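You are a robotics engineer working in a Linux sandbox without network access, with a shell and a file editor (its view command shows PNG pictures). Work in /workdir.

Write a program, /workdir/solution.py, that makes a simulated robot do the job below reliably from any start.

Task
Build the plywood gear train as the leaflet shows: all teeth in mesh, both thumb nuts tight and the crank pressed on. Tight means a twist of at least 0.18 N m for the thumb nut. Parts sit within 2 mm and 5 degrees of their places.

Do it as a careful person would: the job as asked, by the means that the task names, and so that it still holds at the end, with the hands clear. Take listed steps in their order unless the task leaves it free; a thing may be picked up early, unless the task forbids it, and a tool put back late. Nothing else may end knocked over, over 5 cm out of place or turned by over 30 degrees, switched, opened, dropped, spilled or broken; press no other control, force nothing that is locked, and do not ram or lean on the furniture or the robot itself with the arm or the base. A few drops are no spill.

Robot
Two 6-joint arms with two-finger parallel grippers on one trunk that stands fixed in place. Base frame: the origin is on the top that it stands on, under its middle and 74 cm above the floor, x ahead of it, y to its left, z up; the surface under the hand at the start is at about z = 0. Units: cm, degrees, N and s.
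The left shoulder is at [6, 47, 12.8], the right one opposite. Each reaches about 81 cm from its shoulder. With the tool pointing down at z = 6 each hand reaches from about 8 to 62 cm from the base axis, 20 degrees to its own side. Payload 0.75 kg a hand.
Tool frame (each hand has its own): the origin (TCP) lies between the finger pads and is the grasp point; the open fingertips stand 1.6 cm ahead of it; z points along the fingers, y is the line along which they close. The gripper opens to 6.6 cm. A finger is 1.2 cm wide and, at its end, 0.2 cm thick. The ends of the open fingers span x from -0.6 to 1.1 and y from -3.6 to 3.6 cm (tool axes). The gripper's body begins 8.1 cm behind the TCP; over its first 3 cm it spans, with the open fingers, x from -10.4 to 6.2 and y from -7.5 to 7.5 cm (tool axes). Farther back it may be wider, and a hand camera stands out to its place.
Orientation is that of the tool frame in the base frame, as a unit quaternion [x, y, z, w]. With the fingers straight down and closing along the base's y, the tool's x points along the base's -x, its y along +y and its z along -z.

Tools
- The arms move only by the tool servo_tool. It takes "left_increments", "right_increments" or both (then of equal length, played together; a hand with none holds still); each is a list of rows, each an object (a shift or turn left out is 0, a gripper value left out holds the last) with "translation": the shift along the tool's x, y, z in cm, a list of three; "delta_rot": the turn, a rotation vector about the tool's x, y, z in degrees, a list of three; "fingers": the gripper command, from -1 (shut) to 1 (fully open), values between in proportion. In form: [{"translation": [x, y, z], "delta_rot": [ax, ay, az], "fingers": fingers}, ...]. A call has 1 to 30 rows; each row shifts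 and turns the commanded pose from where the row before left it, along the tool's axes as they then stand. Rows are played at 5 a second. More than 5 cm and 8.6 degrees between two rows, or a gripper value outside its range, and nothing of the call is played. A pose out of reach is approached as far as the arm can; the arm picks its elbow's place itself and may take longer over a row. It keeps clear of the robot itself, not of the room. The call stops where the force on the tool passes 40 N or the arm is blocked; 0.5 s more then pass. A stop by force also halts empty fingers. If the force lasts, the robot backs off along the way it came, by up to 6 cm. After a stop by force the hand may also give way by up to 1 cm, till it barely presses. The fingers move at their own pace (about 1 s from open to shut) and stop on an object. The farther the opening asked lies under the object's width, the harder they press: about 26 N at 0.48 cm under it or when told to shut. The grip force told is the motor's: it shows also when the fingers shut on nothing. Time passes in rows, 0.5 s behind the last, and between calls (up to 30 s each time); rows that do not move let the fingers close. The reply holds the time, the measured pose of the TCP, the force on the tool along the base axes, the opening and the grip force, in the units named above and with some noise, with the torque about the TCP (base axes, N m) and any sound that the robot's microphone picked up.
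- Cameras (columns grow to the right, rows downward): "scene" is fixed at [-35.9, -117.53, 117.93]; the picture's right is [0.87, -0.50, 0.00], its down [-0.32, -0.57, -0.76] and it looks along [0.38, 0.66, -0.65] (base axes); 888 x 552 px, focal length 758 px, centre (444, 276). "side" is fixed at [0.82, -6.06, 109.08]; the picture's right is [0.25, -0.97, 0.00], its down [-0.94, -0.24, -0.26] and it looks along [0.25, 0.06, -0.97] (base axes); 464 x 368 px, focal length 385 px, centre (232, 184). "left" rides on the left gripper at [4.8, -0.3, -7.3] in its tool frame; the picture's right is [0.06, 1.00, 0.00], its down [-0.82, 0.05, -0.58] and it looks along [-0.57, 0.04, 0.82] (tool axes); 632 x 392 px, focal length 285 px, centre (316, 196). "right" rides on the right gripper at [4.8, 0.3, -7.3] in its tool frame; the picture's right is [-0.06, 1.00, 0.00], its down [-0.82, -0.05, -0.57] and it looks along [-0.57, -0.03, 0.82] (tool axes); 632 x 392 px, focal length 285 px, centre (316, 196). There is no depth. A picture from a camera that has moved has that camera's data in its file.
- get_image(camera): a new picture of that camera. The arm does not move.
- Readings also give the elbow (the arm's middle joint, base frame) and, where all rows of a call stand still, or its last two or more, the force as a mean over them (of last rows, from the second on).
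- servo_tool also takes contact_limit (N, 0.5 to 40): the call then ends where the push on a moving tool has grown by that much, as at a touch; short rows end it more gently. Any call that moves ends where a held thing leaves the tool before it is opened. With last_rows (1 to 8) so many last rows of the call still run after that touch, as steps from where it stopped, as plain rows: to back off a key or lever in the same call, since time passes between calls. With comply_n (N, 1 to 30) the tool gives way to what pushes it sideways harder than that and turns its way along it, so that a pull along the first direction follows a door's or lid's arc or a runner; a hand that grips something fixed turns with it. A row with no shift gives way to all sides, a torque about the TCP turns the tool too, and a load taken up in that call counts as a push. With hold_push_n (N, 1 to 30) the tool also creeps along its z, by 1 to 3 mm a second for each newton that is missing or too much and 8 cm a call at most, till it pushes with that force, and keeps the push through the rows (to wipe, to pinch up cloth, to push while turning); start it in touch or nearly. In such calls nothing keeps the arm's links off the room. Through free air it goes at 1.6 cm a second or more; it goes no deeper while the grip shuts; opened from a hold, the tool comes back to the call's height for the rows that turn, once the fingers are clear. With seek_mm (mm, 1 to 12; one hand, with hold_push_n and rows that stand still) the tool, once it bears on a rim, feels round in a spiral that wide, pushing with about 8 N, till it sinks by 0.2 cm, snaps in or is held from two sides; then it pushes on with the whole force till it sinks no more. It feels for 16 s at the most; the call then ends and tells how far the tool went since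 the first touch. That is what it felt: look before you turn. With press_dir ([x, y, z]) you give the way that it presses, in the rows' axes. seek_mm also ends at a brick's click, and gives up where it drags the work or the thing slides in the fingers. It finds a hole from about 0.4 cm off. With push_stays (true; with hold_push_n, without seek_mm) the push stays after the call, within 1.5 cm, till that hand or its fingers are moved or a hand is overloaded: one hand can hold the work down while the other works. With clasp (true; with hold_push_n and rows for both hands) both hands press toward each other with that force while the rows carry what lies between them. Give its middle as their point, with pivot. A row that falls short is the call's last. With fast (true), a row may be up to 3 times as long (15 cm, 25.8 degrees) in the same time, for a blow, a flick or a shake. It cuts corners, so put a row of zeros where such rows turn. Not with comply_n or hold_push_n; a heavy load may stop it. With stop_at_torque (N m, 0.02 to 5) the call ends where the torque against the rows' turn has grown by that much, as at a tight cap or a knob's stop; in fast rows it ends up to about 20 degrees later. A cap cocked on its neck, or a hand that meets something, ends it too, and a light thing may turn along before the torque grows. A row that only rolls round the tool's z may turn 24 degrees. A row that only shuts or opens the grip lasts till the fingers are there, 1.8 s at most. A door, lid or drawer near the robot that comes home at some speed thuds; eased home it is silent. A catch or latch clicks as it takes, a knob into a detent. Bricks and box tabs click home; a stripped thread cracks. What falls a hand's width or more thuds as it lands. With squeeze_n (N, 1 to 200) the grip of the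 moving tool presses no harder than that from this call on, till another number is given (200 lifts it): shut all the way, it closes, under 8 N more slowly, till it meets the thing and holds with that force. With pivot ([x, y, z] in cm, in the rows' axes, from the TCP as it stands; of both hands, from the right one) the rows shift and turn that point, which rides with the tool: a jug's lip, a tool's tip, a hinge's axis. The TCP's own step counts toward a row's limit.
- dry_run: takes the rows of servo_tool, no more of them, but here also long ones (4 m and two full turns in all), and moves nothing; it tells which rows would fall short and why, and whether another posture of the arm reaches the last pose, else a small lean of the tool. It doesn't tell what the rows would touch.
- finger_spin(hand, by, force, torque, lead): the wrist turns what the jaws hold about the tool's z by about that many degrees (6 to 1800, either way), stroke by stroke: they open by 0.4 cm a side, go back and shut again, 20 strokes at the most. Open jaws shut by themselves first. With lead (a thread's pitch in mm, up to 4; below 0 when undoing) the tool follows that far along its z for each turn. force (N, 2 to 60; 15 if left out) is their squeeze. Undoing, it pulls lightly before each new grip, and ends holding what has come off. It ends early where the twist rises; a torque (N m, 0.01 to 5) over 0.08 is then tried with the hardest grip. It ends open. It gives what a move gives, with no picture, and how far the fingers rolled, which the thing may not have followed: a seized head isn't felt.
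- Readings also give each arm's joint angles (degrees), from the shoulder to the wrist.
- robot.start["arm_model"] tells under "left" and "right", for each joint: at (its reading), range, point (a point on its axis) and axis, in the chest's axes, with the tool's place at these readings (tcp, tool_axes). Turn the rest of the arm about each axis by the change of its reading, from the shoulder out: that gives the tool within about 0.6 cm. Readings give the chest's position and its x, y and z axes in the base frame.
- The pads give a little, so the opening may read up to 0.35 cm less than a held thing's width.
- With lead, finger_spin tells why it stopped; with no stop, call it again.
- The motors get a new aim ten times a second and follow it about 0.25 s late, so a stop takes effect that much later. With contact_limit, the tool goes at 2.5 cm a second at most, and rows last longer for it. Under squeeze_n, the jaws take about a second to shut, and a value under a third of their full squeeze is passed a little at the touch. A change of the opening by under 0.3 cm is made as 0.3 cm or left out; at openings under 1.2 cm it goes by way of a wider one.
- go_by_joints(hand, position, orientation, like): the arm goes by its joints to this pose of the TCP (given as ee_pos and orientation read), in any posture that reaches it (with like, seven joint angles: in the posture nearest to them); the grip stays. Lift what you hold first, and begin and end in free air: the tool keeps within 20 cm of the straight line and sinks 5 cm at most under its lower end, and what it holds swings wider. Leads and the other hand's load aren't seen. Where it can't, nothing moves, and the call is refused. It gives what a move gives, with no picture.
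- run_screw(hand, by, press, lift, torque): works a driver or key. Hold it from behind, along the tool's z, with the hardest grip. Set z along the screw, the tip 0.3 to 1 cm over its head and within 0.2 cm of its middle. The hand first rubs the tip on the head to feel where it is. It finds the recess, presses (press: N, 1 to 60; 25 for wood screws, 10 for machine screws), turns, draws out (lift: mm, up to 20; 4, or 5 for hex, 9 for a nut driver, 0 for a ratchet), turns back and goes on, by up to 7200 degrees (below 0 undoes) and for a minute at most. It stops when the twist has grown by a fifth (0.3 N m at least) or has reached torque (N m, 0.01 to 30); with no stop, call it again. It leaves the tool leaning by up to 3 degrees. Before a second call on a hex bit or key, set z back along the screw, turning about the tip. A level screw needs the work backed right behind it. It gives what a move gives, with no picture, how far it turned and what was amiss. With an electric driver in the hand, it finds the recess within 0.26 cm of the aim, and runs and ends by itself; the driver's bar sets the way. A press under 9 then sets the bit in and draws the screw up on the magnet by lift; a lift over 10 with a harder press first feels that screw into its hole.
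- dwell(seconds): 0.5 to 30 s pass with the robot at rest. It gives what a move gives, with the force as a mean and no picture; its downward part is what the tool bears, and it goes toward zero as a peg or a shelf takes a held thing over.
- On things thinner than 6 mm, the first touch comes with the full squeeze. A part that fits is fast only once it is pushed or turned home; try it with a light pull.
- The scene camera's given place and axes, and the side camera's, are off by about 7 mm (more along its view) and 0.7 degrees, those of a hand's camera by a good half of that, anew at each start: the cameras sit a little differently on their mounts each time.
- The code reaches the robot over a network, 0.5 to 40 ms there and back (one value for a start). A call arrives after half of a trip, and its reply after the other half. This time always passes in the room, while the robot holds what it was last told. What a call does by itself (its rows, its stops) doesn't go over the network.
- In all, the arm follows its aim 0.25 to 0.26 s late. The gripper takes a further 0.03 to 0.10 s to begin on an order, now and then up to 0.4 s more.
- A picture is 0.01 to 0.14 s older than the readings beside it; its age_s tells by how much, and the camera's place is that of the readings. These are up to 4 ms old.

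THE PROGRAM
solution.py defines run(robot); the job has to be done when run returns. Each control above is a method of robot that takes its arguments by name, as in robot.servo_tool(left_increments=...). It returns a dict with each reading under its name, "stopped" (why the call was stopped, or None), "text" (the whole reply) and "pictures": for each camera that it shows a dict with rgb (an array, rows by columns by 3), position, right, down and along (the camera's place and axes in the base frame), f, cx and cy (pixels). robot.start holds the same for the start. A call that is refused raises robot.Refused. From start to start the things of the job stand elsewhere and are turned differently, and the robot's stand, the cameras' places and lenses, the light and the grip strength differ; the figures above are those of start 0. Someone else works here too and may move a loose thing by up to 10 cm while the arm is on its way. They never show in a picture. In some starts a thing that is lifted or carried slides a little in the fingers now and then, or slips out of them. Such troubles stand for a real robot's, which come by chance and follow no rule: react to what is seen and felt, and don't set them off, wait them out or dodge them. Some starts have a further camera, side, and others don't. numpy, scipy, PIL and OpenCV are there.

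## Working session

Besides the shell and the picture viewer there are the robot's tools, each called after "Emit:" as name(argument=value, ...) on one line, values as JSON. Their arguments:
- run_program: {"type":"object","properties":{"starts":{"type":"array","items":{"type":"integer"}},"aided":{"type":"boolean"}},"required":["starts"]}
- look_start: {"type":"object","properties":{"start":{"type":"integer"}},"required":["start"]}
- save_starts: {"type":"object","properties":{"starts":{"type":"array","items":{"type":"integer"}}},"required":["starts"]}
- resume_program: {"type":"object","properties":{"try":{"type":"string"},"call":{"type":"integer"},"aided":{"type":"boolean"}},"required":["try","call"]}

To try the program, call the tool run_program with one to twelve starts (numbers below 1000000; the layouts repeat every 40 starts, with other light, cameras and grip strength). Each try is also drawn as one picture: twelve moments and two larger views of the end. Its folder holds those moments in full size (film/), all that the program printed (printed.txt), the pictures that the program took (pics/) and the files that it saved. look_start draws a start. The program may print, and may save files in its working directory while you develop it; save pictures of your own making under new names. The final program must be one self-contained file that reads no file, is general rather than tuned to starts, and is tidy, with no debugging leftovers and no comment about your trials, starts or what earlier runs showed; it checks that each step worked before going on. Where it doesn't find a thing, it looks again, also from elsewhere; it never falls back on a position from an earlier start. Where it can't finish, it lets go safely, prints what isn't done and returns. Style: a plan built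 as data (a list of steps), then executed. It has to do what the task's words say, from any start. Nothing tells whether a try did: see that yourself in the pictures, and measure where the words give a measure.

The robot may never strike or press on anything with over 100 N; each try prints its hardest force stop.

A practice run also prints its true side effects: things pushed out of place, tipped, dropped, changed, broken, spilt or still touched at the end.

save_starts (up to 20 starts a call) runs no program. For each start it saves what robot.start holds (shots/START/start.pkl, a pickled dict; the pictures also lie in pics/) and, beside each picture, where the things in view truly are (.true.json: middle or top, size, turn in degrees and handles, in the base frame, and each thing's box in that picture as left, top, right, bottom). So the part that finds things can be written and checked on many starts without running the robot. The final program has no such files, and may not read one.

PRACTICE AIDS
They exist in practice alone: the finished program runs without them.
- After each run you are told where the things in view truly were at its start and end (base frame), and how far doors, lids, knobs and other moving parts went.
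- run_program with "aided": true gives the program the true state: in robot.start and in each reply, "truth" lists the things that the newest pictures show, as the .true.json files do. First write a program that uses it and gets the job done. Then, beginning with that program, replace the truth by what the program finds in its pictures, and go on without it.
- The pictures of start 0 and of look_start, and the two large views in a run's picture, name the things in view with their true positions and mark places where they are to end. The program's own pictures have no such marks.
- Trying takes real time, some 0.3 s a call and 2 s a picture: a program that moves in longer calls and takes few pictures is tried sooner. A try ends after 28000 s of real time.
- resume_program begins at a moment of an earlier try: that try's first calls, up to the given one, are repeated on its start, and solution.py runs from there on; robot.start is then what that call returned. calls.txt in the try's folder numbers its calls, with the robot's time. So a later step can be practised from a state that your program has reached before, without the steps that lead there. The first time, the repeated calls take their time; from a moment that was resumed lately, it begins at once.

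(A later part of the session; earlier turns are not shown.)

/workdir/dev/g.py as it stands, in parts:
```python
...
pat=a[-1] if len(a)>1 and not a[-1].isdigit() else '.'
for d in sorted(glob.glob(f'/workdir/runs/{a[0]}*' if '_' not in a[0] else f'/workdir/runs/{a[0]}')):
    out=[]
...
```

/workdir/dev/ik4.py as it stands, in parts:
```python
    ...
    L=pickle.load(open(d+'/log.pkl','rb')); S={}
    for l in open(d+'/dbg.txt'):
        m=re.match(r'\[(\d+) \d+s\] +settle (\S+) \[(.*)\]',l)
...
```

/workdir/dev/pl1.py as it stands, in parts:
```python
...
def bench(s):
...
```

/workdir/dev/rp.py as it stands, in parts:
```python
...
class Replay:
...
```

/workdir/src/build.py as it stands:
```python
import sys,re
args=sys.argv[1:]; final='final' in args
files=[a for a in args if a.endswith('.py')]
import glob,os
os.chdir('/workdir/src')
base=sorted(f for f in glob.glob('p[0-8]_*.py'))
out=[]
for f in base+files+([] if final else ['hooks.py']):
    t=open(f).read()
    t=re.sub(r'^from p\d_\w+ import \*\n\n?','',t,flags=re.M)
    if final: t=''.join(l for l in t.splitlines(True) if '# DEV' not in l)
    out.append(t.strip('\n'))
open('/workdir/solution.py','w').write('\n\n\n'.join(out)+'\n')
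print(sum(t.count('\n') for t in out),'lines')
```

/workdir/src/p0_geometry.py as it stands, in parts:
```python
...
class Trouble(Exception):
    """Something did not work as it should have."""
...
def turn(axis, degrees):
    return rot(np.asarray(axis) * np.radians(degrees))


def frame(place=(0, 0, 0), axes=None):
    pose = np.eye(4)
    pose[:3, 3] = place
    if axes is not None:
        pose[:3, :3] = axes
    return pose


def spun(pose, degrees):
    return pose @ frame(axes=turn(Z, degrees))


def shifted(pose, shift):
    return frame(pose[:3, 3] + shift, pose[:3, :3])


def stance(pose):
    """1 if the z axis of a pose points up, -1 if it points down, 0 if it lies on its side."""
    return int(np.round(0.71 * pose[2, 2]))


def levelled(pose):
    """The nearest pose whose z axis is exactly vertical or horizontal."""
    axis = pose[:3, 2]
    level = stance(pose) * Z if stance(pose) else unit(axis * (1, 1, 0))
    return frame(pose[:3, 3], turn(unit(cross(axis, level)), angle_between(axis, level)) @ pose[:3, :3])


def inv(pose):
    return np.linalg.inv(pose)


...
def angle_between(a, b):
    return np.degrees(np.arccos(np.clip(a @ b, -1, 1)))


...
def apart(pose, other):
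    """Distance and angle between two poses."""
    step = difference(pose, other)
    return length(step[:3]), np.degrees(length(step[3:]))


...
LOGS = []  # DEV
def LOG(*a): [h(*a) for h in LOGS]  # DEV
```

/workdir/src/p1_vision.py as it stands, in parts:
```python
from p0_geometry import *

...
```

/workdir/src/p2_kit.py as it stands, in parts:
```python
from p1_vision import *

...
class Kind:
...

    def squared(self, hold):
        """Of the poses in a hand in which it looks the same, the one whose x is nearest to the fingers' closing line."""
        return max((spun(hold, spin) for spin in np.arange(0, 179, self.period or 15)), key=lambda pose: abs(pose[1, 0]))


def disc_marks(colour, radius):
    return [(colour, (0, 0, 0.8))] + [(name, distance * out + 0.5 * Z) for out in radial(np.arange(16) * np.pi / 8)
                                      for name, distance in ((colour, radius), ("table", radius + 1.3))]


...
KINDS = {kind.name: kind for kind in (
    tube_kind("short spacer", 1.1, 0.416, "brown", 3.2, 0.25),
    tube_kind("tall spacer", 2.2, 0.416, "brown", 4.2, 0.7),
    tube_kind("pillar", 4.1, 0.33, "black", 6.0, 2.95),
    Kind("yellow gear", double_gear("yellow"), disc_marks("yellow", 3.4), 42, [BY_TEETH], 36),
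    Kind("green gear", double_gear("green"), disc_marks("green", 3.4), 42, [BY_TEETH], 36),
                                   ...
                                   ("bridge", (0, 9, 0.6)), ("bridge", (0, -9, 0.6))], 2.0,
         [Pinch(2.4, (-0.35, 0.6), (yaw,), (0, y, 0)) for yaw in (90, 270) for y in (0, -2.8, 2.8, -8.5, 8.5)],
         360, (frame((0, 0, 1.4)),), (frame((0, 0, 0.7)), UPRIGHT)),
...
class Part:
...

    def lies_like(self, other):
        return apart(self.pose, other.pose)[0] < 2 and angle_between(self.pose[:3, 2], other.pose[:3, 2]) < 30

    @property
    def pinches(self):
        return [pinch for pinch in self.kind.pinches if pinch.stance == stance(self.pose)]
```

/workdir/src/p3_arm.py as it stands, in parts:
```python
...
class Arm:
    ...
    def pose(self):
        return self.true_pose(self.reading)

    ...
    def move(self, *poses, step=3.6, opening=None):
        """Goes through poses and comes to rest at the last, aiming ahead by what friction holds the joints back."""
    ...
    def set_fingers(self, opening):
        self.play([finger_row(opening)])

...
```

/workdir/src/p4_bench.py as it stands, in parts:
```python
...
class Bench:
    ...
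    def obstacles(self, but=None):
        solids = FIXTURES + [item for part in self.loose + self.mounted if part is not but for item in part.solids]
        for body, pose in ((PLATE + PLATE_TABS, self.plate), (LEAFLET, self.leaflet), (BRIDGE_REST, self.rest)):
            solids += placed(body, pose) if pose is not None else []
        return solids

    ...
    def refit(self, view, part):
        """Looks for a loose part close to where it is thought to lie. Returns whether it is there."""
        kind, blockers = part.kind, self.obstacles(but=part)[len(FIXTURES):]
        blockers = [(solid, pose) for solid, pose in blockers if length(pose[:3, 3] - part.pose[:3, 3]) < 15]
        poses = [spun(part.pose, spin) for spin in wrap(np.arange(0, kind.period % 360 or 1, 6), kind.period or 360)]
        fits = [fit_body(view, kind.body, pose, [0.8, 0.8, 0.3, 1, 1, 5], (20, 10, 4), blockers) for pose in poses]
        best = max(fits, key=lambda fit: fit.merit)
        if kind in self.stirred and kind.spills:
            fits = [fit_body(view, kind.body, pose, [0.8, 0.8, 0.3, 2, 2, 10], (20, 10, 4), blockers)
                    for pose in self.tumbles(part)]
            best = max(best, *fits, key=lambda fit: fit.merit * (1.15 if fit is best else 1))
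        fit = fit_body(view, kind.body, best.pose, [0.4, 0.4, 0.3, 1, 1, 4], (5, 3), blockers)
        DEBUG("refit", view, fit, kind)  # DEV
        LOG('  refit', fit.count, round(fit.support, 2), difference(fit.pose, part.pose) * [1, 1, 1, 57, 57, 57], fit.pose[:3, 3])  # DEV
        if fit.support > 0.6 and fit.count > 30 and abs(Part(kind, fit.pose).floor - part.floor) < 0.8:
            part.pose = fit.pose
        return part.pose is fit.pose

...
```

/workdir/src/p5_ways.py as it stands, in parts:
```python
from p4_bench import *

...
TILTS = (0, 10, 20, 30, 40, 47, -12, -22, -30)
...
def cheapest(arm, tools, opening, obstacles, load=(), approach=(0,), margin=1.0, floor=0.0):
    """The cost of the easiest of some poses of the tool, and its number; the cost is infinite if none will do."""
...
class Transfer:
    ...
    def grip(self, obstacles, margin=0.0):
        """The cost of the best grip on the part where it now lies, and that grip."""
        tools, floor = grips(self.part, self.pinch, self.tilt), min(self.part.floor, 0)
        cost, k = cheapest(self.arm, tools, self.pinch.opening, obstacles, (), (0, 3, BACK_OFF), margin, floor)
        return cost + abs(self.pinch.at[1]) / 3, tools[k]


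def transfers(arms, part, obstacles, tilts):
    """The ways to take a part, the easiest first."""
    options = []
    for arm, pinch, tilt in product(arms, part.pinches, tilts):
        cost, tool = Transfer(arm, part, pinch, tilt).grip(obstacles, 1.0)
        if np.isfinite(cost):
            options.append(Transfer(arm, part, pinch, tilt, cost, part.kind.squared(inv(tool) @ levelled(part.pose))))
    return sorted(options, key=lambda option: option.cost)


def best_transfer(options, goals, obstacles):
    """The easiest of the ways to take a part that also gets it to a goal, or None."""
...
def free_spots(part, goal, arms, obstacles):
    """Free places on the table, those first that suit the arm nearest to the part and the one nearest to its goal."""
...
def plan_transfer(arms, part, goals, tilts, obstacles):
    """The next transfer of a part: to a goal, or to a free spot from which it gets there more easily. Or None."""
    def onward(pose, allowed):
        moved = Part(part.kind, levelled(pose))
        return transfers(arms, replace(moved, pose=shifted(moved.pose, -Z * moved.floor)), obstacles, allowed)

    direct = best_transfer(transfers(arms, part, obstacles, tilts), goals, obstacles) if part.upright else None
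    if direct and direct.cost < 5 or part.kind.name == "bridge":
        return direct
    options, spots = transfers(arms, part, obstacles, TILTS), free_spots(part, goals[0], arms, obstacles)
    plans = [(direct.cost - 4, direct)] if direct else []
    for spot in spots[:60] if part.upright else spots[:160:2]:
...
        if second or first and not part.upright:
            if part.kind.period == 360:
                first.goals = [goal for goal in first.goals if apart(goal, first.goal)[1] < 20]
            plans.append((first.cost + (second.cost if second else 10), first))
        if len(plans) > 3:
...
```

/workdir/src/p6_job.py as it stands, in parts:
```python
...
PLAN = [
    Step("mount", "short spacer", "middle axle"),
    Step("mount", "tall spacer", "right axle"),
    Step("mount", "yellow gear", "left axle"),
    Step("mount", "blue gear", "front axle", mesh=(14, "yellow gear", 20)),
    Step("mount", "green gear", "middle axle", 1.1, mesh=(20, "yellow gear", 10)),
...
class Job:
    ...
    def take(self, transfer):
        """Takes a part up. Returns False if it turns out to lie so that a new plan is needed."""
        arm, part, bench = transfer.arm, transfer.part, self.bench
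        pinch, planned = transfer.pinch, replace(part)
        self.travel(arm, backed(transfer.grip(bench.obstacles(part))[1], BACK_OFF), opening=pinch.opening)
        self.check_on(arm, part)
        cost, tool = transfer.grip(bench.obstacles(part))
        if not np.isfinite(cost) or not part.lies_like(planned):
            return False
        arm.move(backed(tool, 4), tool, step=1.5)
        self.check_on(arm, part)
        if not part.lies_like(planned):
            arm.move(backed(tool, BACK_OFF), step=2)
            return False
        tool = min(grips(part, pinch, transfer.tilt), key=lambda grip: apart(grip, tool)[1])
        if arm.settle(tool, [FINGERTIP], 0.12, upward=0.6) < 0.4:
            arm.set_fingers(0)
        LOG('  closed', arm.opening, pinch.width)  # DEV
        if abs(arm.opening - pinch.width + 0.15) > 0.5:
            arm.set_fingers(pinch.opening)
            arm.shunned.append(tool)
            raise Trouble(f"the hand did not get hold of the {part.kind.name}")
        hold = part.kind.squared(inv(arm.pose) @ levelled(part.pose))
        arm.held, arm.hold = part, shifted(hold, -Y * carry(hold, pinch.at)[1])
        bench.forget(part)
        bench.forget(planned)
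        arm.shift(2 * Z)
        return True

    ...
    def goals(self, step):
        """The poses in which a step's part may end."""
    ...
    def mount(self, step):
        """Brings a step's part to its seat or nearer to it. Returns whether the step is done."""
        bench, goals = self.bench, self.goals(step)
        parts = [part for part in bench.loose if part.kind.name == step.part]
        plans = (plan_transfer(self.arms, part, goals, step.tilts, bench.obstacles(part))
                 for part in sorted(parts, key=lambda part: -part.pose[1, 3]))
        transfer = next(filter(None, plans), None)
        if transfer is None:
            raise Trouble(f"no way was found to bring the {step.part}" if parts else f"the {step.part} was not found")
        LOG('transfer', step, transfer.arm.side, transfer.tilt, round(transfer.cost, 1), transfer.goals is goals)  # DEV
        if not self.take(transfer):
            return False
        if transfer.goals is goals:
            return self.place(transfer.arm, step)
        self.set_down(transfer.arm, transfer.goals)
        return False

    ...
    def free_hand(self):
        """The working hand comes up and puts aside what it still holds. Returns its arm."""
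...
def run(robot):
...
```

```bash
cd /workdir; python - <<'EOF'
def sub(f, a, b):
    t=open(f).read(); assert t.count(a)==1, (f,a,t.count(a)); open(f,'w').write(t.replace(a,b))
def between(f,a,b,new):
    t=open(f).read(); i=t.index(a); j=t.index(b,i) if b else len(t); open(f,'w').write(t[:i]+new+t[j:])
G,V,K,A,B,W,J=[f'src/{x}.py' for x in ('p0_geometry','p1_vision','p2_kit','p3_arm','p4_bench','p5_ways','p6_job')]
between(K,'\n    def squared(self, hold):','\n\ndef disc_marks','')
sub(K,'''    def lies_like(self, other):
        return apart(self.pose, other.pose)[0] < 2 and angle_between(self.pose[:3, 2], other.pose[:3, 2]) < 30

''','')
t=open(K).read(); open(K,'w').write(t+'''
    def lies_like(self, other):
        return apart(self.pose, other.pose)[0] < 2 and angle_between(self.pose[:3, 2], other.pose[:3, 2]) < 30

    def hold_in(self, tool):
        """Its pose in a hand that takes it. Upside down, it counts as having its x along the fingers' closing line."""
        spins = np.arange(0, 180, self.kind.period) if stance(self.pose) < 0 else (0,)
        return max((spun(inv(tool) @ levelled(self.pose), spin) for spin in spins), key=lambda hold: abs(hold[1, 0]))
''')
sub(W,'part.kind.squared(inv(tool) @ levelled(part.pose))','part.hold_in(tool)')
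sub(J,'part.kind.squared(inv(arm.pose) @ levelled(part.pose))','part.hold_in(arm.pose)')
sub(W,'def transfers(arms, part, obstacles, tilts):','def transfers(arms, part, obstacles, tilts, margin=1.0):')
sub(W,'.grip(obstacles, 1.0)','.grip(obstacles, margin)')
between(W,'    direct = best_transfer(transfers(','    plans = [(direct','''    options = transfers(arms, part, obstacles, TILTS) or transfers(arms, part, obstacles, TILTS, 0.2)
    direct = best_transfer([option for option in options if part.upright and option.tilt in tilts], goals, obstacles)
    if direct and (direct.cost < 5 or part.kind.name == "bridge"):
        return direct
    spots = free_spots(part, goals[0], arms, obstacles)
''')
EOF
sed -n '/^def free_spots/,/^def way_to/p' src/p5_ways.py; cd dev; timeout 570 python pl4.py 1 10 | grep -o '^[0-9]* \|[a-z]*:NONE[^|]*\|sh:[^|]*\|bridge[^|]*\|[0-9]*s$' | tr '\n' ' ' | sed 's/s \([0-9]\)/s\n\1/g'
```

```text
def free_spots(part, goal, arms, obstacles):
    """Free places on the table, those first that suit the arm nearest to the part and the one nearest to its goal."""
    spots = np.array([(x, y, 0) for x in range(8, 58, 3) for y in range(-42, 43, 3)], float)
    room = clearance(list(map(frame, spots)), [0.1 * Z], obstacles) - part.kind.radius
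    users = [min(arms, key=lambda arm: length(arm.shoulder - pose[:3, 3])) for pose in (part.pose, goal)]
    costs = np.linalg.norm(spots - goal[:3, 3], axis=1) / 8 - (0 if part.upright else room / 2)
    for arm in users:
        costs += np.maximum(0, np.abs(np.linalg.norm(spots - arm.shoulder, axis=1) - 40) - 8) ** 2 / 8
    return [spots[k] for k in np.argsort(costs) if room[k] > 2.5]


def plan_transfer(arms, part, goals, tilts, obstacles):
    """The next transfer of a part: to a goal, or to a free spot from which it gets there more easily. Or None."""
    def onward(pose, allowed):
        moved = Part(part.kind, levelled(pose))
        return transfers(arms, replace(moved, pose=shifted(moved.pose, -Z * moved.floor)), obstacles, allowed)

    options = transfers(arms, part, obstacles, TILTS) or transfers(arms, part, obstacles, TILTS, 0.2)
    direct = best_transfer([option for option in options if part.upright and option.tilt in tilts], goals, obstacles)
    if direct and (direct.cost < 5 or part.kind.name == "bridge"):
        return direct
    spots = free_spots(part, goals[0], arms, obstacles)
    plans = [(direct.cost - 4, direct)] if direct else []
    for spot in spots[:60] if part.upright else spots[:160:2]:
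        first = best_transfer(steep(options), righted_poses(part, spot), obstacles)
        second = first and best_transfer(onward(first.goal, tilts), goals, obstacles)
        if second or first and not part.upright:
            if part.kind.period == 360:
                first.goals = [goal for goal in first.goals if apart(goal, first.goal)[1] < 20]
            plans.append((first.cost + (second.cost if second else 10), first))
        if len(plans) > 3:
            break
    # Where a fallen part cannot be righted as it lies, it is first laid somewhere else.
    for spot in spots[:120:3] if not plans and not part.upright else ():
        for pose in lying_poses(part, spot):
            first = best_transfer(options, [pose], obstacles)
            second = first and steep(onward(pose, (40, -30)))
            if second:
                plans.append((first.cost + 2 * second[0].cost, first))
        if len(plans) > 12:
            break
    return min(plans, key=lambda plan: plan[0])[1] if plans else None


def way_to(arm, goal, obstacles):
9  sh:r-30(9)>1 r0(2)  bridge:r0(8)  25s
23  sh:l10w(3)>0 l-30(7)>1 l0(2)  bridge:l0(5)  40s
17  sh:l0(1)>0 l-30(7)>1 l0(2)  bridge:r0(8)  38s
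28  sh:r-22(10)>1 r0(2)  bridge:r0(7)  nut:NONE!!!! at [ 22. -10.] h50 room 0.6 opts []  31s
0  sh:l47(11)>1 r0(2)  bridge:l10(8)  35s
7  sh:l20w(5)>0 r-30(6)>1 l0(2)  bridge:l0(5)  nut:NONE!!!! at [ 13. -38.] h0 room 0.8 opts []  32s
6  sh:l-22(9)>1 l0(2)  bridge:l10(9)  33s
22  sh:l-30(7)>1 r0(2)  bridge:l0(6)  42s
15  sh:l-30w(4)>0 l40(8)>1 l0(2)  bridge:l0(5)  35s
16  sh:l0w(8)>0 l40(7)>1 l0(2)  bridge:NONE!!!! at [47.  1.] h0 room 0.4 opts []  42s 
```

```bash
cd /workdir; sed -i 's/(0, -2.8, 2.8, -8.5, 8.5)/(0, -2.8, 2.8, -9.3, 9.3)/' src/p2_kit.py; cat > src/x_drop.py <<'EOF'
PLAN[:] = [PLAN[k] for k in (0, 1, 6, 7, 8, 9, 11)]
_take, _perform, _todo = Job.take, Job.perform, [0]
def _perform2(self, step):
    _todo[0] = 1
    try: _perform(self, step)
    except Trouble as t:
        LOG('GAVE UP', step, t); print('gave up', step, t)
        if step.part not in ('short spacer', 'tall spacer'): raise
        self.free_hand(); self.bench.mounted.append(Part(KINDS[step.part], self.goals(step)[0]))
def _take2(self, transfer):
    ok = _take(self, transfer)
    if ok and _todo[0]:
        _todo[0] = 0; arm = transfer.arm; rng = np.random.default_rng(int(abs(arm.reading[0, 3]) * 1000))
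        flat = transfer.part.kind.name == 'bridge'
        for _ in range(50):
            lean = rng.uniform(-10, 10) if flat else rng.choice([-1, 1]) * rng.uniform(20, 55)
            T = shifted(arm.pose, np.r_[rng.normal(0, 1.5 if flat else 0.7, 2), rng.uniform(3, 6)]) @ frame(axes=turn(Y, lean))
            if np.isfinite(cheapest(arm, [T], 4, self.bench.obstacles())[0]): break
        else: T = shifted(arm.pose, 5 * Z)
        arm.move(shifted(arm.pose, 3 * Z), T); LOG('DROP', transfer.part.kind.name, round(lean), T[:3, 3])
        arm.set_fingers(arm.opening + 1); arm.set_fingers(0)
        raise Trouble('dropped')
    return ok
Job.take, Job.perform = _take2, _perform2
EOF
sed -i "s/LOG('transfer', step, transfer.arm.side, transfer.tilt, round(transfer.cost, 1), transfer.goals is goals)/LOG('transfer', step.part, stance(transfer.part.pose), transfer.part.pose[:3, 3].round(1), transfer.arm.side, transfer.tilt, transfer.pinch.width, round(transfer.cost, 1), transfer.goals is goals)/" src/p6_job.py
sed -i "s/LOG('  refit', fit.count,/LOG('  refit', stance(fit.pose), fit.count,/" src/p4_bench.py
python src/build.py x_drop.py; cd dev; cat > rs.py <<'EOF'
"""replays the start of a logged run through the current code as a smoke test"""
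from rp import *
import p6_job as J
J.LOGS[:]=[lambda *a:print(*a) if a[0] in('survey','transfer') or 'refit' in str(a[0]) else 0]
r=Replay('/workdir/runs/'+sys.argv[1])
try: J.run(r)
except End as e: print('end',e)
EOF
python rs.py 027_start19 | cut -c1-700 | head
```

```text
1919 lines
survey [35.09  4.36] [('bridge', [48.2, 6.9, 1.4], 0.46), ('thumb nut', [47.9, -30.6, -0.1], 0.58), ('pillar', [29.1, -33.0, -0.1], 0.59), ('pillar', [11.6, -8.8, -0.2], 0.59), ('thumb nut', [24.6, -28.3, -0.1], 0.56), ('crank', [10.4, -33.3, 0.9], 0.45), ('yellow gear', [20.2, 22.4, -0.3], 0.39), ('short spacer', [34.4, 26.7, -0.0], 0.52), ('tall spacer', [12.4, 9.7, -0.1], 0.52), ('blue gear', [31.4, 45.7, -0.2], 0.43), ('green gear', [44.0, 44.6, -0.2], 0.36), ('red gear', [42.9, -19.6, -0.1], 0.3)]
transfer short spacer 1 [34.4 26.7 -0. ] left 0 2.0 1.9 True
  refit 1 93 0.96 [ 0.02  0.01 -0.01  0.02 -0.27  0.01] [34.41 26.7  -0.05]
  refit 1 93 0.96 [-0.04  0.01  0.06 -0.2  -0.1  -0.01] [34.37 26.7   0.01]
transfer tall spacer 1 [12.4  9.7 -0.1] left 10 2.0 1.7 True
  refit 1 105 0.94 [ 0.   -0.04  0.01  0.08  0.18  0.  ] [12.41  9.68 -0.04]
  refit 1 104 0.93 [-0.05  0.01  0.08  0.   -0.02 -0.  ] [12.36  9.69  0.04]
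transfer yellow gear 1 [20.2 22.4 -0.3] left 0 4.55 0.2 True
  refit 1 218 0.83 [-0.09 -0.02  0.15 -0.13 -0.11  0.04] [20.07 22.36 -0.12]
  refit 1 216 0.88 [-0.02  0.    0.05  0.05  0.23 -0.15] [20.05 22.36 -0.07]
```

Emit:
run_program(starts=[1,3,9,10,15,25])

```text
start 1: the program ran to its end; ended at 717 s after 417 calls; force stops 0; side effects: none; picture: runs/028_start1/film.png
truly, at the start (base frame, cm): short spacer middle [20.9, 10.5, 0.6], turned 145.0 degrees; tall spacer middle [31.6, 35.8, 1.1], turned -173.0 degrees; black pillar middle [41.6, -38.2, 2.1], turned 44.0 degrees; black pillar middle [35.1, -38.2, 2.1], turned 46.0 degrees; blue gear middle [38.6, 32.8, 2.2], turned -124.0 degrees; yellow gear middle [45.4, 49.6, 0.9], turned 146.0 degrees; green gear middle [20.3, 33.6, 0.9], turned -23.0 degrees; red gear middle [28.7, -24.9, 0.9], turned 48.0 degrees; gear bridge middle [47.1, 11.7, 1.7], turned -67.0 degrees; thumb nut middle [37.3, -22.4, 0.7], turned 175.0 degrees; thumb nut middle [19.0, -42.2, 0.7], turned 152.0 degrees; orange crank middle [46.1, -6.6, 1.0], turned 116.0 degrees; bridge rest middle [47.1, 11.7, 0.7], turned -67.0 degrees; leaflet middle [65.7, -2.1, 13.3], turned -92.0 degrees
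truly, at the end (base frame, cm): short spacer middle [35.0, 4.5, 2.4], turned 156.0 degrees; tall spacer middle [35.0, -1.1, 2.9], turned 163.0 degrees; black pillar middle [35.0, -6.2, 3.9], turned 139.0 degrees; black pillar middle [35.0, 16.2, 3.9], turned 158.0 degrees; blue gear middle [38.6, 32.8, 2.2], turned -124.0 degrees; yellow gear middle [45.4, 49.6, 0.9], turned 146.0 degrees; green gear middle [20.3, 33.6, 0.9], turned -23.0 degrees; red gear middle [28.7, -24.9, 0.9], turned 48.0 degrees; gear bridge middle [35.0, 5.0, 6.2], turned -90.0 degrees; thumb nut middle [35.0, 16.2, 7.7], turned -33.0 degrees; thumb nut middle [16.0, -41.4, 1.4], turned 139.0 degrees; orange crank middle [46.1, -6.6, 1.0], turned 116.0 degrees
gave up mount the thumb nut on the right stud no way was found to bring the thumb nut
Stopped, because no way was found to bring the thumb nut. Not done: mount the thumb nut on the right stud
13 troubles

start 3: the program ran to its end; ended at 521 s after 273 calls; force stops 0; side effects: none; picture: runs/028_start3/film.png
truly, at the start (base frame, cm): short spacer middle [51.5, 18.3, 0.6], turned 33.0 degrees; tall spacer middle [12.1, 33.5, 1.1], turned 9.0 degrees; black pillar middle [46.1, -26.0, 2.1], turned -99.0 degrees; black pillar middle [39.6, -18.5, 2.1], turned -87.0 degrees; blue gear middle [18.3, 12.6, 2.2], turned -30.0 degrees; yellow gear middle [35.7, 20.6, 0.9], turned 138.0 degrees; green gear middle [21.1, 26.2, 0.9], turned -10.0 degrees; red gear middle [10.0, -27.6, 0.9], turned -17.0 degrees; gear bridge middle [47.0, -8.2, 1.7], turned -106.0 degrees; thumb nut middle [30.4, -18.6, 0.7], turned 77.0 degrees; thumb nut middle [12.9, -10.3, 0.7], turned -158.0 degrees; orange crank middle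 [22.8, -10.7, 1.0], turned 82.0 degrees; bridge rest middle [47.0, -8.2, 0.7], turned -106.0 degrees; leaflet middle [65.6, 5.8, 13.3], turned -90.0 degrees
truly, at the end (base frame, cm): short spacer middle [35.0, -0.5, 2.4], turned -33.0 degrees; tall spacer middle [35.0, -6.1, 2.9], turned 41.0 degrees; black pillar middle [35.0, 11.2, 3.9], turned -99.0 degrees; black pillar middle [41.4, -17.4, 1.0], turned -14.0 degrees; blue gear middle [18.3, 12.6, 2.2], turned -30.0 degrees; yellow gear middle [35.7, 20.6, 0.9], turned 138.0 degrees; green gear middle [21.1, 26.2, 0.9], turned -10.0 degrees; red gear middle [10.0, -27.6, 0.9], turned -17.0 degrees; gear bridge middle [47.0, -8.2, 1.7], turned -106.0 degrees; thumb nut middle [30.4, -18.6, 0.7], turned 77.0 degrees; thumb nut middle [12.9, -10.3, 0.7], turned -158.0 degrees; orange crank middle [22.8, -10.7, 1.0], turned 82.0 degrees
gave up mount the pillar on the right stud the pillar is no longer where it was
Stopped, because the pillar is no longer where it was. Not done: mount the pillar on the right stud; mount the bridge on the studs; mount the thumb nut on the left stud; mount the thumb nut on the right stud
9 troubles

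start 9: the program ran to its end; ended at 808 s after 425 calls; force stops 0; side effects: none; picture: runs/028_start9/film.png
truly, at the start (base frame, cm): short spacer middle [10.6, 0.7, 0.6], turned -27.0 degrees; tall spacer middle [13.1, 15.4, 1.1], turned -39.0 degrees; black pillar middle [6.0, -12.2, 2.1], turned 164.0 degrees; black pillar middle [32.9, -38.9, 2.1], turned 70.0 degrees; blue gear middle [22.5, 21.7, 2.2], turned -120.0 degrees; yellow gear middle [33.9, 18.7, 0.9], turned 174.0 degrees; green gear middle [39.7, 34.0, 0.9], turned -83.0 degrees; red gear middle [27.9, -26.6, 0.9], turned -6.0 degrees; gear bridge middle [38.7, -2.3, 1.7], turned -94.0 degrees; thumb nut middle [2.6, -19.1, 0.7], turned 4.0 degrees; thumb nut middle [10.3, -14.5, 0.7], turned -84.0 degrees; orange crank middle [38.0, -30.1, 1.0], turned -85.0 degrees; bridge rest middle [38.7, -2.3, 0.7], turned -94.0 degrees; leaflet middle [57.8, -4.4, 13.3], turned -85.0 degrees
truly, at the end (base frame, cm): short spacer middle [46.8, -33.4, 1.0], turned -59.0 degrees; tall spacer middle [25.0, -11.1, 2.9], turned -32.0 degrees; black pillar middle [25.0, 6.2, 3.9], turned 94.0 degrees; black pillar middle [25.0, -16.2, 3.9], turned 12.0 degrees; blue gear middle [22.5, 21.7, 2.2], turned -120.0 degrees; yellow gear middle [33.9, 18.7, 0.9], turned 174.0 degrees; green gear middle [39.7, 34.0, 0.9], turned -83.0 degrees; red gear middle [27.9, -26.6, 0.9], turned -6.0 degrees; gear bridge middle [25.0, -5.0, 6.2], turned -90.0 degrees; thumb nut middle [25.0, 6.2, 7.7], turned 131.0 degrees; thumb nut middle [25.0, -16.2, 7.7], turned 75.0 degrees; orange crank middle [38.0, -30.1, 1.0], turned -85.0 degrees
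gave up mount the short spacer on the middle axle the short spacer does not stay in its place
8 troubles

start 10: the program ran to its end; ended at 715 s after 449 calls; force stops 0; side effects: none; picture: runs/028_start10/film.png
truly, at the start (base frame, cm): short spacer middle [25.5, 23.0, 0.6], turned 90.0 degrees; tall spacer middle [28.6, 16.9, 1.1], turned -103.0 degrees; black pillar middle [21.3, -14.0, 2.1], turned 1.0 degrees; black pillar middle [12.8, -9.6, 2.1], turned 146.0 degrees; blue gear middle [28.7, 40.1, 2.2], turned -73.0 degrees; yellow gear middle [35.4, 29.9, 0.9], turned 2.0 degrees; green gear middle [43.6, 18.2, 0.9], turned -3.0 degrees; red gear middle [26.9, -30.1, 0.9], turned -30.0 degrees; gear bridge middle [47.5, -10.4, 1.7], turned -82.0 degrees; thumb nut middle [38.5, -45.6, 0.7], turned 93.0 degrees; thumb nut middle [43.2, -37.8, 0.7], turned -165.0 degrees; orange crank middle [6.3, -22.6, 1.0], turned 161.0 degrees; bridge rest middle [47.5, -10.4, 0.7], turned -82.0 degrees; leaflet middle [67.3, 6.1, 13.3], turned -95.0 degrees
truly, at the end (base frame, cm): 
gave up mount the pillar on the right stud the pillar is no longer where it was
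Stopped, because the pillar is no longer where it was. Not done: mount the pillar on the right stud; mount the bridge on the studs; mount the thumb nut on the left stud; mount the thumb nut on the right stud
9 troubles

start 15: the program ran to its end; ended at 663 s after 264 calls; force stops 0; side effects: none; picture: runs/028_start15/film.png
truly, at the start (base frame, cm): short spacer middle [12.9, 4.8, 0.6], turned -135.0 degrees; tall spacer middle [42.5, 31.6, 1.1], turned -102.0 degrees; black pillar middle [30.3, -34.0, 2.1], turned 33.0 degrees; black pillar middle [18.8, -3.4, 2.1], turned -104.0 degrees; blue gear middle [36.0, 31.6, 2.2], turned -3.0 degrees; yellow gear middle [7.3, 14.7, 0.9], turned 94.0 degrees; green gear middle [37.1, 41.6, 0.9], turned 78.0 degrees; red gear middle [1.5, -30.0, 0.9], turned -88.0 degrees; gear bridge middle [45.5, 7.0, 1.7], turned -68.0 degrees; thumb nut middle [42.9, -8.6, 0.7], turned 140.0 degrees; thumb nut middle [29.3, -18.8, 0.7], turned -95.0 degrees; orange crank middle [17.0, -26.2, 1.0], turned -100.0 degrees; bridge rest middle [45.5, 7.0, 0.7], turned -68.0 degrees; leaflet middle [63.7, 16.2, 13.3], turned -92.0 degrees
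truly, at the end (base frame, cm): short spacer middle [30.0, 9.5, 2.4], turned -158.0 degrees; tall spacer middle [30.0, 3.9, 2.9], turned -10.0 degrees; black pillar middle [30.3, -34.0, 2.1], turned 33.0 degrees; black pillar middle [12.8, -4.4, 1.0], turned -117.0 degrees; blue gear middle [36.0, 31.6, 2.2], turned -3.0 degrees; yellow gear middle [7.3, 14.7, 0.9], turned 94.0 degrees; green gear middle [37.1, 41.6, 0.9], turned 78.0 degrees; red gear middle [1.5, -30.0, 0.9], turned -88.0 degrees; gear bridge middle [45.5, 7.0, 1.7], turned -68.0 degrees; thumb nut middle [42.9, -8.6, 0.7], turned 140.0 degrees; thumb nut middle [29.3, -18.8, 0.7], turned -95.0 degrees; orange crank middle [17.0, -26.2, 1.0], turned -100.0 degrees
gave up mount the pillar on the left stud the pillar does not stay in its place
Stopped, because the pillar does not stay in its place. Not done: mount the pillar on the left stud; mount the pillar on the right stud; mount the bridge on the studs; mount the thumb nut on the left stud; mount the thumb nut on the right stud
3 troubles

start 25: the program ran to its end; ended at 627 s after 396 calls; force stops 0; side effects: none; picture: runs/028_start25/film.png
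truly, at the start (base frame, cm): short spacer middle [35.7, 16.1, 0.6], turned 20.0 degrees; tall spacer middle [16.8, 19.4, 1.1], turned -103.0 degrees; black pillar middle [42.3, -44.6, 2.1], turned -166.0 degrees; black pillar middle [26.4, -21.3, 2.1], turned 156.0 degrees; blue gear middle [24.8, 46.8, 2.2], turned 175.0 degrees; yellow gear middle [35.2, 45.7, 0.9], turned 177.0 degrees; green gear middle [48.4, 27.3, 0.9], turned 125.0 degrees; red gear middle [5.7, -26.5, 0.9], turned 163.0 degrees; gear bridge middle [43.8, 2.8, 1.7], turned -78.0 degrees; thumb nut middle [26.8, -42.1, 0.7], turned -136.0 degrees; thumb nut middle [11.1, -10.8, 0.7], turned 91.0 degrees; orange crank middle [42.1, -15.1, 1.0], turned -63.0 degrees; bridge rest middle [43.8, 2.8, 0.7], turned -78.0 degrees; leaflet middle [64.6, -4.0, 13.3], turned -96.0 degrees
truly, at the end (base frame, cm): 
7 troubles
```

```bash
cd /workdir; cat > dev/h.py <<'EOF'
"""h.py RUN [from to]: one line per step of the hops"""
import sys,re,glob
a=sys.argv[1:]; lo,hi=(int(a[1]),int(a[2])) if len(a)>2 else (0,9999)
for d in sorted(glob.glob(f'/workdir/runs/{a[0]}*' if '_' not in a[0] else f'/workdir/runs/{a[0]}')):
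    print('\n==',d.split('/')[-1],end=''); last=None
    for l in open(d+'/dbg.txt'):
        m=re.match(r'\[(\d+) \d+s\] +(.*)',l)
        if not m or not lo<=int(m[1])<=hi: continue
        n,t=m[1],m[2]
        if t.startswith('STATE') and t.split(' ',2)[2].split(' ',1)[1]!=last: last=t.split(' ',2)[2].split(' ',1)[1]; print('\n'+last.replace('mount the ','').split(' on ')[0]+':',end='')
        if t.startswith('transfer'):
            k=re.match(r'transfer .* (-?\d) \[.*\] (\w)\w+ (\S+) (\S+) (\S+) (\w)',t); print(f' {n}:s{k[1]}{k[2]}{k[3]}'+('*' if k[6]=='T' else ''),end='')
        elif t.startswith('refit'):
            k=t.split(); print(f'({k[1]},{k[2]},{k[3].lstrip("0")})',end='')
        elif t.startswith('TROUBLE'): print(' DROP' if 'dropped' in t else f' !{n}:'+' '.join(t.split()[-3:]),end='')
        elif t.startswith('search'): print(' S',end='')
        elif t.startswith('RETRY'): print(' R',end='')
        elif t.startswith(('REACH','STOPPED','REFUSED')): print(' '+t[:5],end='')
print()
EOF
python dev/h.py 028
```

```text
== 028_start1 S S S S S S S S S S S
short spacer: 45:s1l0*(1,93,.96)(1,95,.98) DROP 61:s1l0*(0,2,.02) !63:where it was 68:s1l0*(1,93,.96)(1,95,.98)
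tall spacer: 90:s1l10*(1,109,.96)(1,108,.97) DROP 105:s1l10*(1,109,.97)(1,104,.93)
pillar: 127:s1r0(1,128,.95)(1,125,.93) DROP 143:s0r0(0,134,.98) 145:s0r0(0,104,.88) 147:s0r-22(0,128,.93)(0,82,.93) 163:s1l0*(1,129,.96)(1,127,.94)
pillar: 185:s0r-30(0,101,.74)(0,83,.97) DROP 201:s0r0(0,133,.97) 203:s0r0(0,88,1.0)(0,79,.93) 216:s0l40(0,118,1.0) 219:s0r0(0,88,1.0)(0,82,.93) 234:s0r30(0,118,1.0) 236:s0r-30(0,113,.82)(0,84,.98) 248:s1r0*(1,128,.95)(1,126,.93)
bridge: 268:s1l0*(1,280,.99)(1,279,1.0) DROP 285:s1l0*(1,277,1.0)(1,276,.99)
thumb nut: 304:s1r0(1,92,.96)(1,94,.98) DROP 319:s-1r47(-1,126,.98)(-1,119,.94) 332:s0r0(0,106,.92)(0,94,.98) 343:s0r-30(0,87,.74)(0,117,.98) 356:s1l0*(1,92,.96)(1,94,.98)
thumb nut: 377:s1r-22(1,76,1.0)(1,80,1.0) DROP !393:the thumb nut !398:the thumb nut !403:the thumb nut !408:the thumb nut !413:the thumb nut
== 028_start10
short spacer: 22:s1l20*(1,94,.96)(1,92,.94) DROP 37:s1l20*(1,93,.94)(1,94,.96)
tall spacer: 57:s1l0(1,106,.95)(1,103,.93) DROP 71:s0r40(0,94,1.0) 74:s0l-30(0,93,.82)(0,64,1.0) 89:s1r0*(1,105,.95)(1,105,.95)
pillar: 115:s1l10*(1,130,.96)(1,123,.91) DROP 131:s0r30(0,118,1.0) 134:s0r0(0,131,.96) 136:s0r30(0,118,1.0) 138:s0r0(0,130,.95) 140:s0r30(0,118,1.0) 142:s0r0(0,128,.93) 144:s0r30(0,118,1.0) 146:s0r0(0,112,.95)(0,118,1.0) 159:s0l-30(0,94,.8) 162:s0l0(0,88,1.0)(0,80,.91) 173:s0l-30(0,105,.77)(0,82,.95) 187:s1l0*(1,127,.94)(1,118,.87)
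pillar: 207:s1r0*(1,128,.95)(1,123,.91) DROP S S S S S S S S S S 249:s0r-30(0,70,.8) 251:s0r-30(0,56,.64) REACH(0,54,.61) 256:s0r-30(0,60,.68)(0,36,.46) !260:where it was REACH REACH REACH S REACH S REACH S REACH S REACH S REACH S REACH S REACH S REACH S REACH S REACH S REACH S REACH S REACH S S S S S S S S S S S !315:was not found S S S S S S S S S S S S S REACH S REACH S REACH S REACH S REACH S REACH S REACH S REACH S REACH S REACH S REACH S REACH !373:was not found REACH REACH REACH S REACH S REACH S REACH S REACH S REACH S REACH S REACH S REACH S REACH S REACH S REACH S REACH S REACH S S S 412:s0r0 REACH(0,0,.0) !415:where it was REACH REACH REACH S REACH S REACH S REACH S REACH S REACH S REACH S REACH S REACH S REACH S 441:s0r-30(0,60,.68) REACH(0,48,.56) !445:where it was REACH REACH
== 028_start15
short spacer: 22:s1l0*(1,93,.96)(1,95,.98) DROP 38:s1l10*(1,95,.97)(1,95,.98)
tall spacer: 62:s1l0*(1,105,.95)(1,105,.95) DROP 79:s0l0(0,80,.85)(0,93,.99) 92:s0l-30(0,91,.97) 94:s0l0(0,62,.97)(0,64,1.0) 106:s0l40(0,94,1.0) 108:s0l0(0,104,.92)(0,64,1.0) 122:s0r-30(0,79,.84) 125:s0l0(0,64,1.0)(0,58,.95) 141:s0l40(0,94,1.0) 143:s0l0(0,61,.95)(0,64,1.0) 155:s0r-30(0,83,.73)(0,61,.95) 170:s1l0*(1,106,.95)(1,100,.9)
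pillar: 193:s1l0*(1,114,.85)(1,111,.83) DROP 210:s0r0(0,88,1.0)(0,79,.9) 222:s0r30(0,118,1.0) 224:s0l0(0,116,.98) 227:s0r30(0,118,1.0) 230:s0l0(0,113,.96) 233:s0r30(0,118,1.0) 236:s0l0(0,115,.97) 239:s0r30(0,118,1.0) 242:s0l0(0,106,.9) 245:s0r30(0,118,1.0) 248:s0l0(0,114,.97) 251:s0r30(0,118,1.0) 254:s0l0(0,112,.95) 257:s0r30(0,118,1.0)
== 028_start25
short spacer: 22:s1l0*(1,91,.94)(1,90,.93) DROP 38:s1l0*(1,82,.91)(1,74,.94)
tall spacer: 57:s1l10*(1,106,.95)(1,105,.94) DROP 72:s1l10*(1,108,.96)(1,104,.93)
pillar: 92:s1r0(1,128,.95)(1,127,.94) DROP 107:s0r30(0,118,1.0) 109:s0r-22(0,126,.92)(0,81,.94) 120:s1l0*(1,128,.95)(1,120,.89)
pillar: 144:s1r0*(1,128,.95)(1,123,.91) DROP 161:s0r-30(0,101,.86) 163:s0r0(0,88,1.0)(0,85,.99) 174:s0r-30(0,116,.85)(0,86,.98) 186:s1r0*(1,128,.94)(1,120,.88)
bridge: 207:s1l10*(1,280,.98)(1,272,.98) DROP 225:s1l10*(1,362,1.0)(1,346,.95) R R
thumb nut: 281:s1r0(1,93,.97)(1,95,.99) DROP 298:s1r0(-1,115,.85) 300:s-1r-30(-1,109,.83)(-1,94,.85) 313:s0l-30(0,98,.77)(0,133,.96) 327:s0l40(0,96,.96)(0,88,.92) 340:s1l0*(1,88,.92)(1,94,.98)
thumb nut: 358:s1r0*(1,92,.96)(1,95,.99) DROP 374:s1r0*(1,92,.96)(1,95,.99)
== 028_start3
short spacer: 22:s1l10*(1,93,.95)(1,92,.95) DROP 38:s1l30(1,91,.92)(1,90,.91) 50:s1r0*(1,92,.95)(1,94,.97)
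tall spacer: 79:s1l-22(1,96,.97)(1,97,.94) DROP 94:s0l-30(0,76,.81) 96:s0l0(0,91,.97)(0,62,1.0) 110:s0r40(0,94,1.0) 113:s0r0(0,83,.88)(0,94,1.0) 126:s0r-30(0,70,.74) 128:s0r30(0,91,.97) 130:s0r-30(0,76,.81) 132:s0r30(0,94,1.0) 134:s0r-30(0,76,.81) 136:s0r30(0,94,1.0) 138:s0r-30(0,88,.78)(0,63,.98) 150:s1r0*(1,105,.95)(1,107,.96)
pillar: 173:s1r0(1,129,.96)(1,121,.9) DROP 189:s0r30(0,118,1.0) 191:s1r0(1,128,.95)(1,120,.89) 203:s1l0*(1,128,.94)(1,125,.92)
pillar: 224:s0r40(0,118,.87)(0,118,.88) DROP !245:bring the pillar !250:bring the pillar !255:bring the pillar !260:bring the pillar 265:s0r0(0,84,.95)(0,29,.34) !269:where it was
== 028_start9
short spacer: 22:s1r0*(1,93,.96)(1,96,.99) DROP 40:s0r-22(0,78,.97) 42:s0r-22(0,78,.97)(0,69,.7) 55:s0r-30(0,61,.76) 58:s0r-30(0,63,.79) 61:s0r-30(0,63,.79) 64:s0r-30(0,64,.8) 67:s0r-30(0,61,.76) 70:s0r-30(0,60,.75) 73:s0r-30(0,60,.75) 76:s0r-30(0,60,.75) 79:s0r-30(0,64,.8) 82:s0r-30(0,58,.72) 85:s0r-30(0,60,.75) 88:s0r-30(0,61,.76)
tall spacer: 94:s1l20*(1,107,.95)(1,107,.95) DROP 110:s1l20*(1,106,.94)(1,105,.93)
pillar: 131:s1r10*(1,129,.94)(1,131,.97) DROP 148:s0l-22(0,88,1.0)(0,67,.78) 164:s0l30(0,111,.94) 166:s0l-22(0,136,.99)(0,86,.98) 177:s1l0*(1,129,.96)(1,124,.92)
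pillar: 199:s1r0*(1,124,.92)(1,121,.89) DROP 216:s0r-30(0,100,.73)(0,86,.98) 229:s1r0*(1,125,.93)(1,120,.89)
bridge: 252:s1r10*(1,279,1.0)(1,280,.99) DROP 269:s1r0*(1,419,.98)(1,351,.97) STOPP !276:the measured one 281:s1r0*(1,413,.98)(1,339,.97)
thumb nut: 300:s1r0(1,93,.97)(1,94,.98) DROP 318:s1r0(1,92,.96)(1,93,.97) 331:s1l0*(1,92,.96)(1,93,.97)
thumb nut: 353:s-1r-30(-1,113,.84)(-1,97,.87) DROP 371:s-1r47(-1,126,.98)(-1,115,.9) 386:s0r-22(0,118,.98)(0,105,.83) 400:s1r0*(1,93,.97)(1,96,1.0)
```

```bash
cd /workdir; ls; wc -l src/*.py; cat src/build.py
```

```text
dev
pics
runs
shots
solution.py
src
src_bak_018
src_bak_023
src_bak_027
start0
tmp
    14 src/build.py
    65 src/hooks.py
   130 src/p0_geometry.py
   344 src/p1_vision.py
   194 src/p2_kit.py
   317 src/p3_arm.py
   215 src/p4_bench.py
   187 src/p5_ways.py
   464 src/p6_job.py
    13 src/p9_survey_test.py
    37 src/x_ab.py
     2 src/x_crank.py
    24 src/x_drop.py
    27 src/x_dry.py
     1 src/x_end.py
    13 src/x_jit.py
     1 src/x_nut.py
     1 src/x_plan.py
    23 src/x_scr.py
    13 src/x_stair.py
  2085 total
import sys,re
args=sys.argv[1:]; final='final' in args
files=[a for a in args if a.endswith('.py')]
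import glob,os
os.chdir('/workdir/src')
base=sorted(f for f in glob.glob('p[0-8]_*.py'))
out=[]
for f in base+files+([] if final else ['hooks.py']):
    t=open(f).read()
    t=re.sub(r'^from p\d_\w+ import \*\n\n?','',t,flags=re.M)
    if final: t=''.join(l for l in t.splitlines(True) if '# DEV' not in l)
    out.append(t.strip('\n'))
open('/workdir/solution.py','w').write('\n\n\n'.join(out)+'\n')
print(sum(t.count('\n') for t in out),'lines')
```

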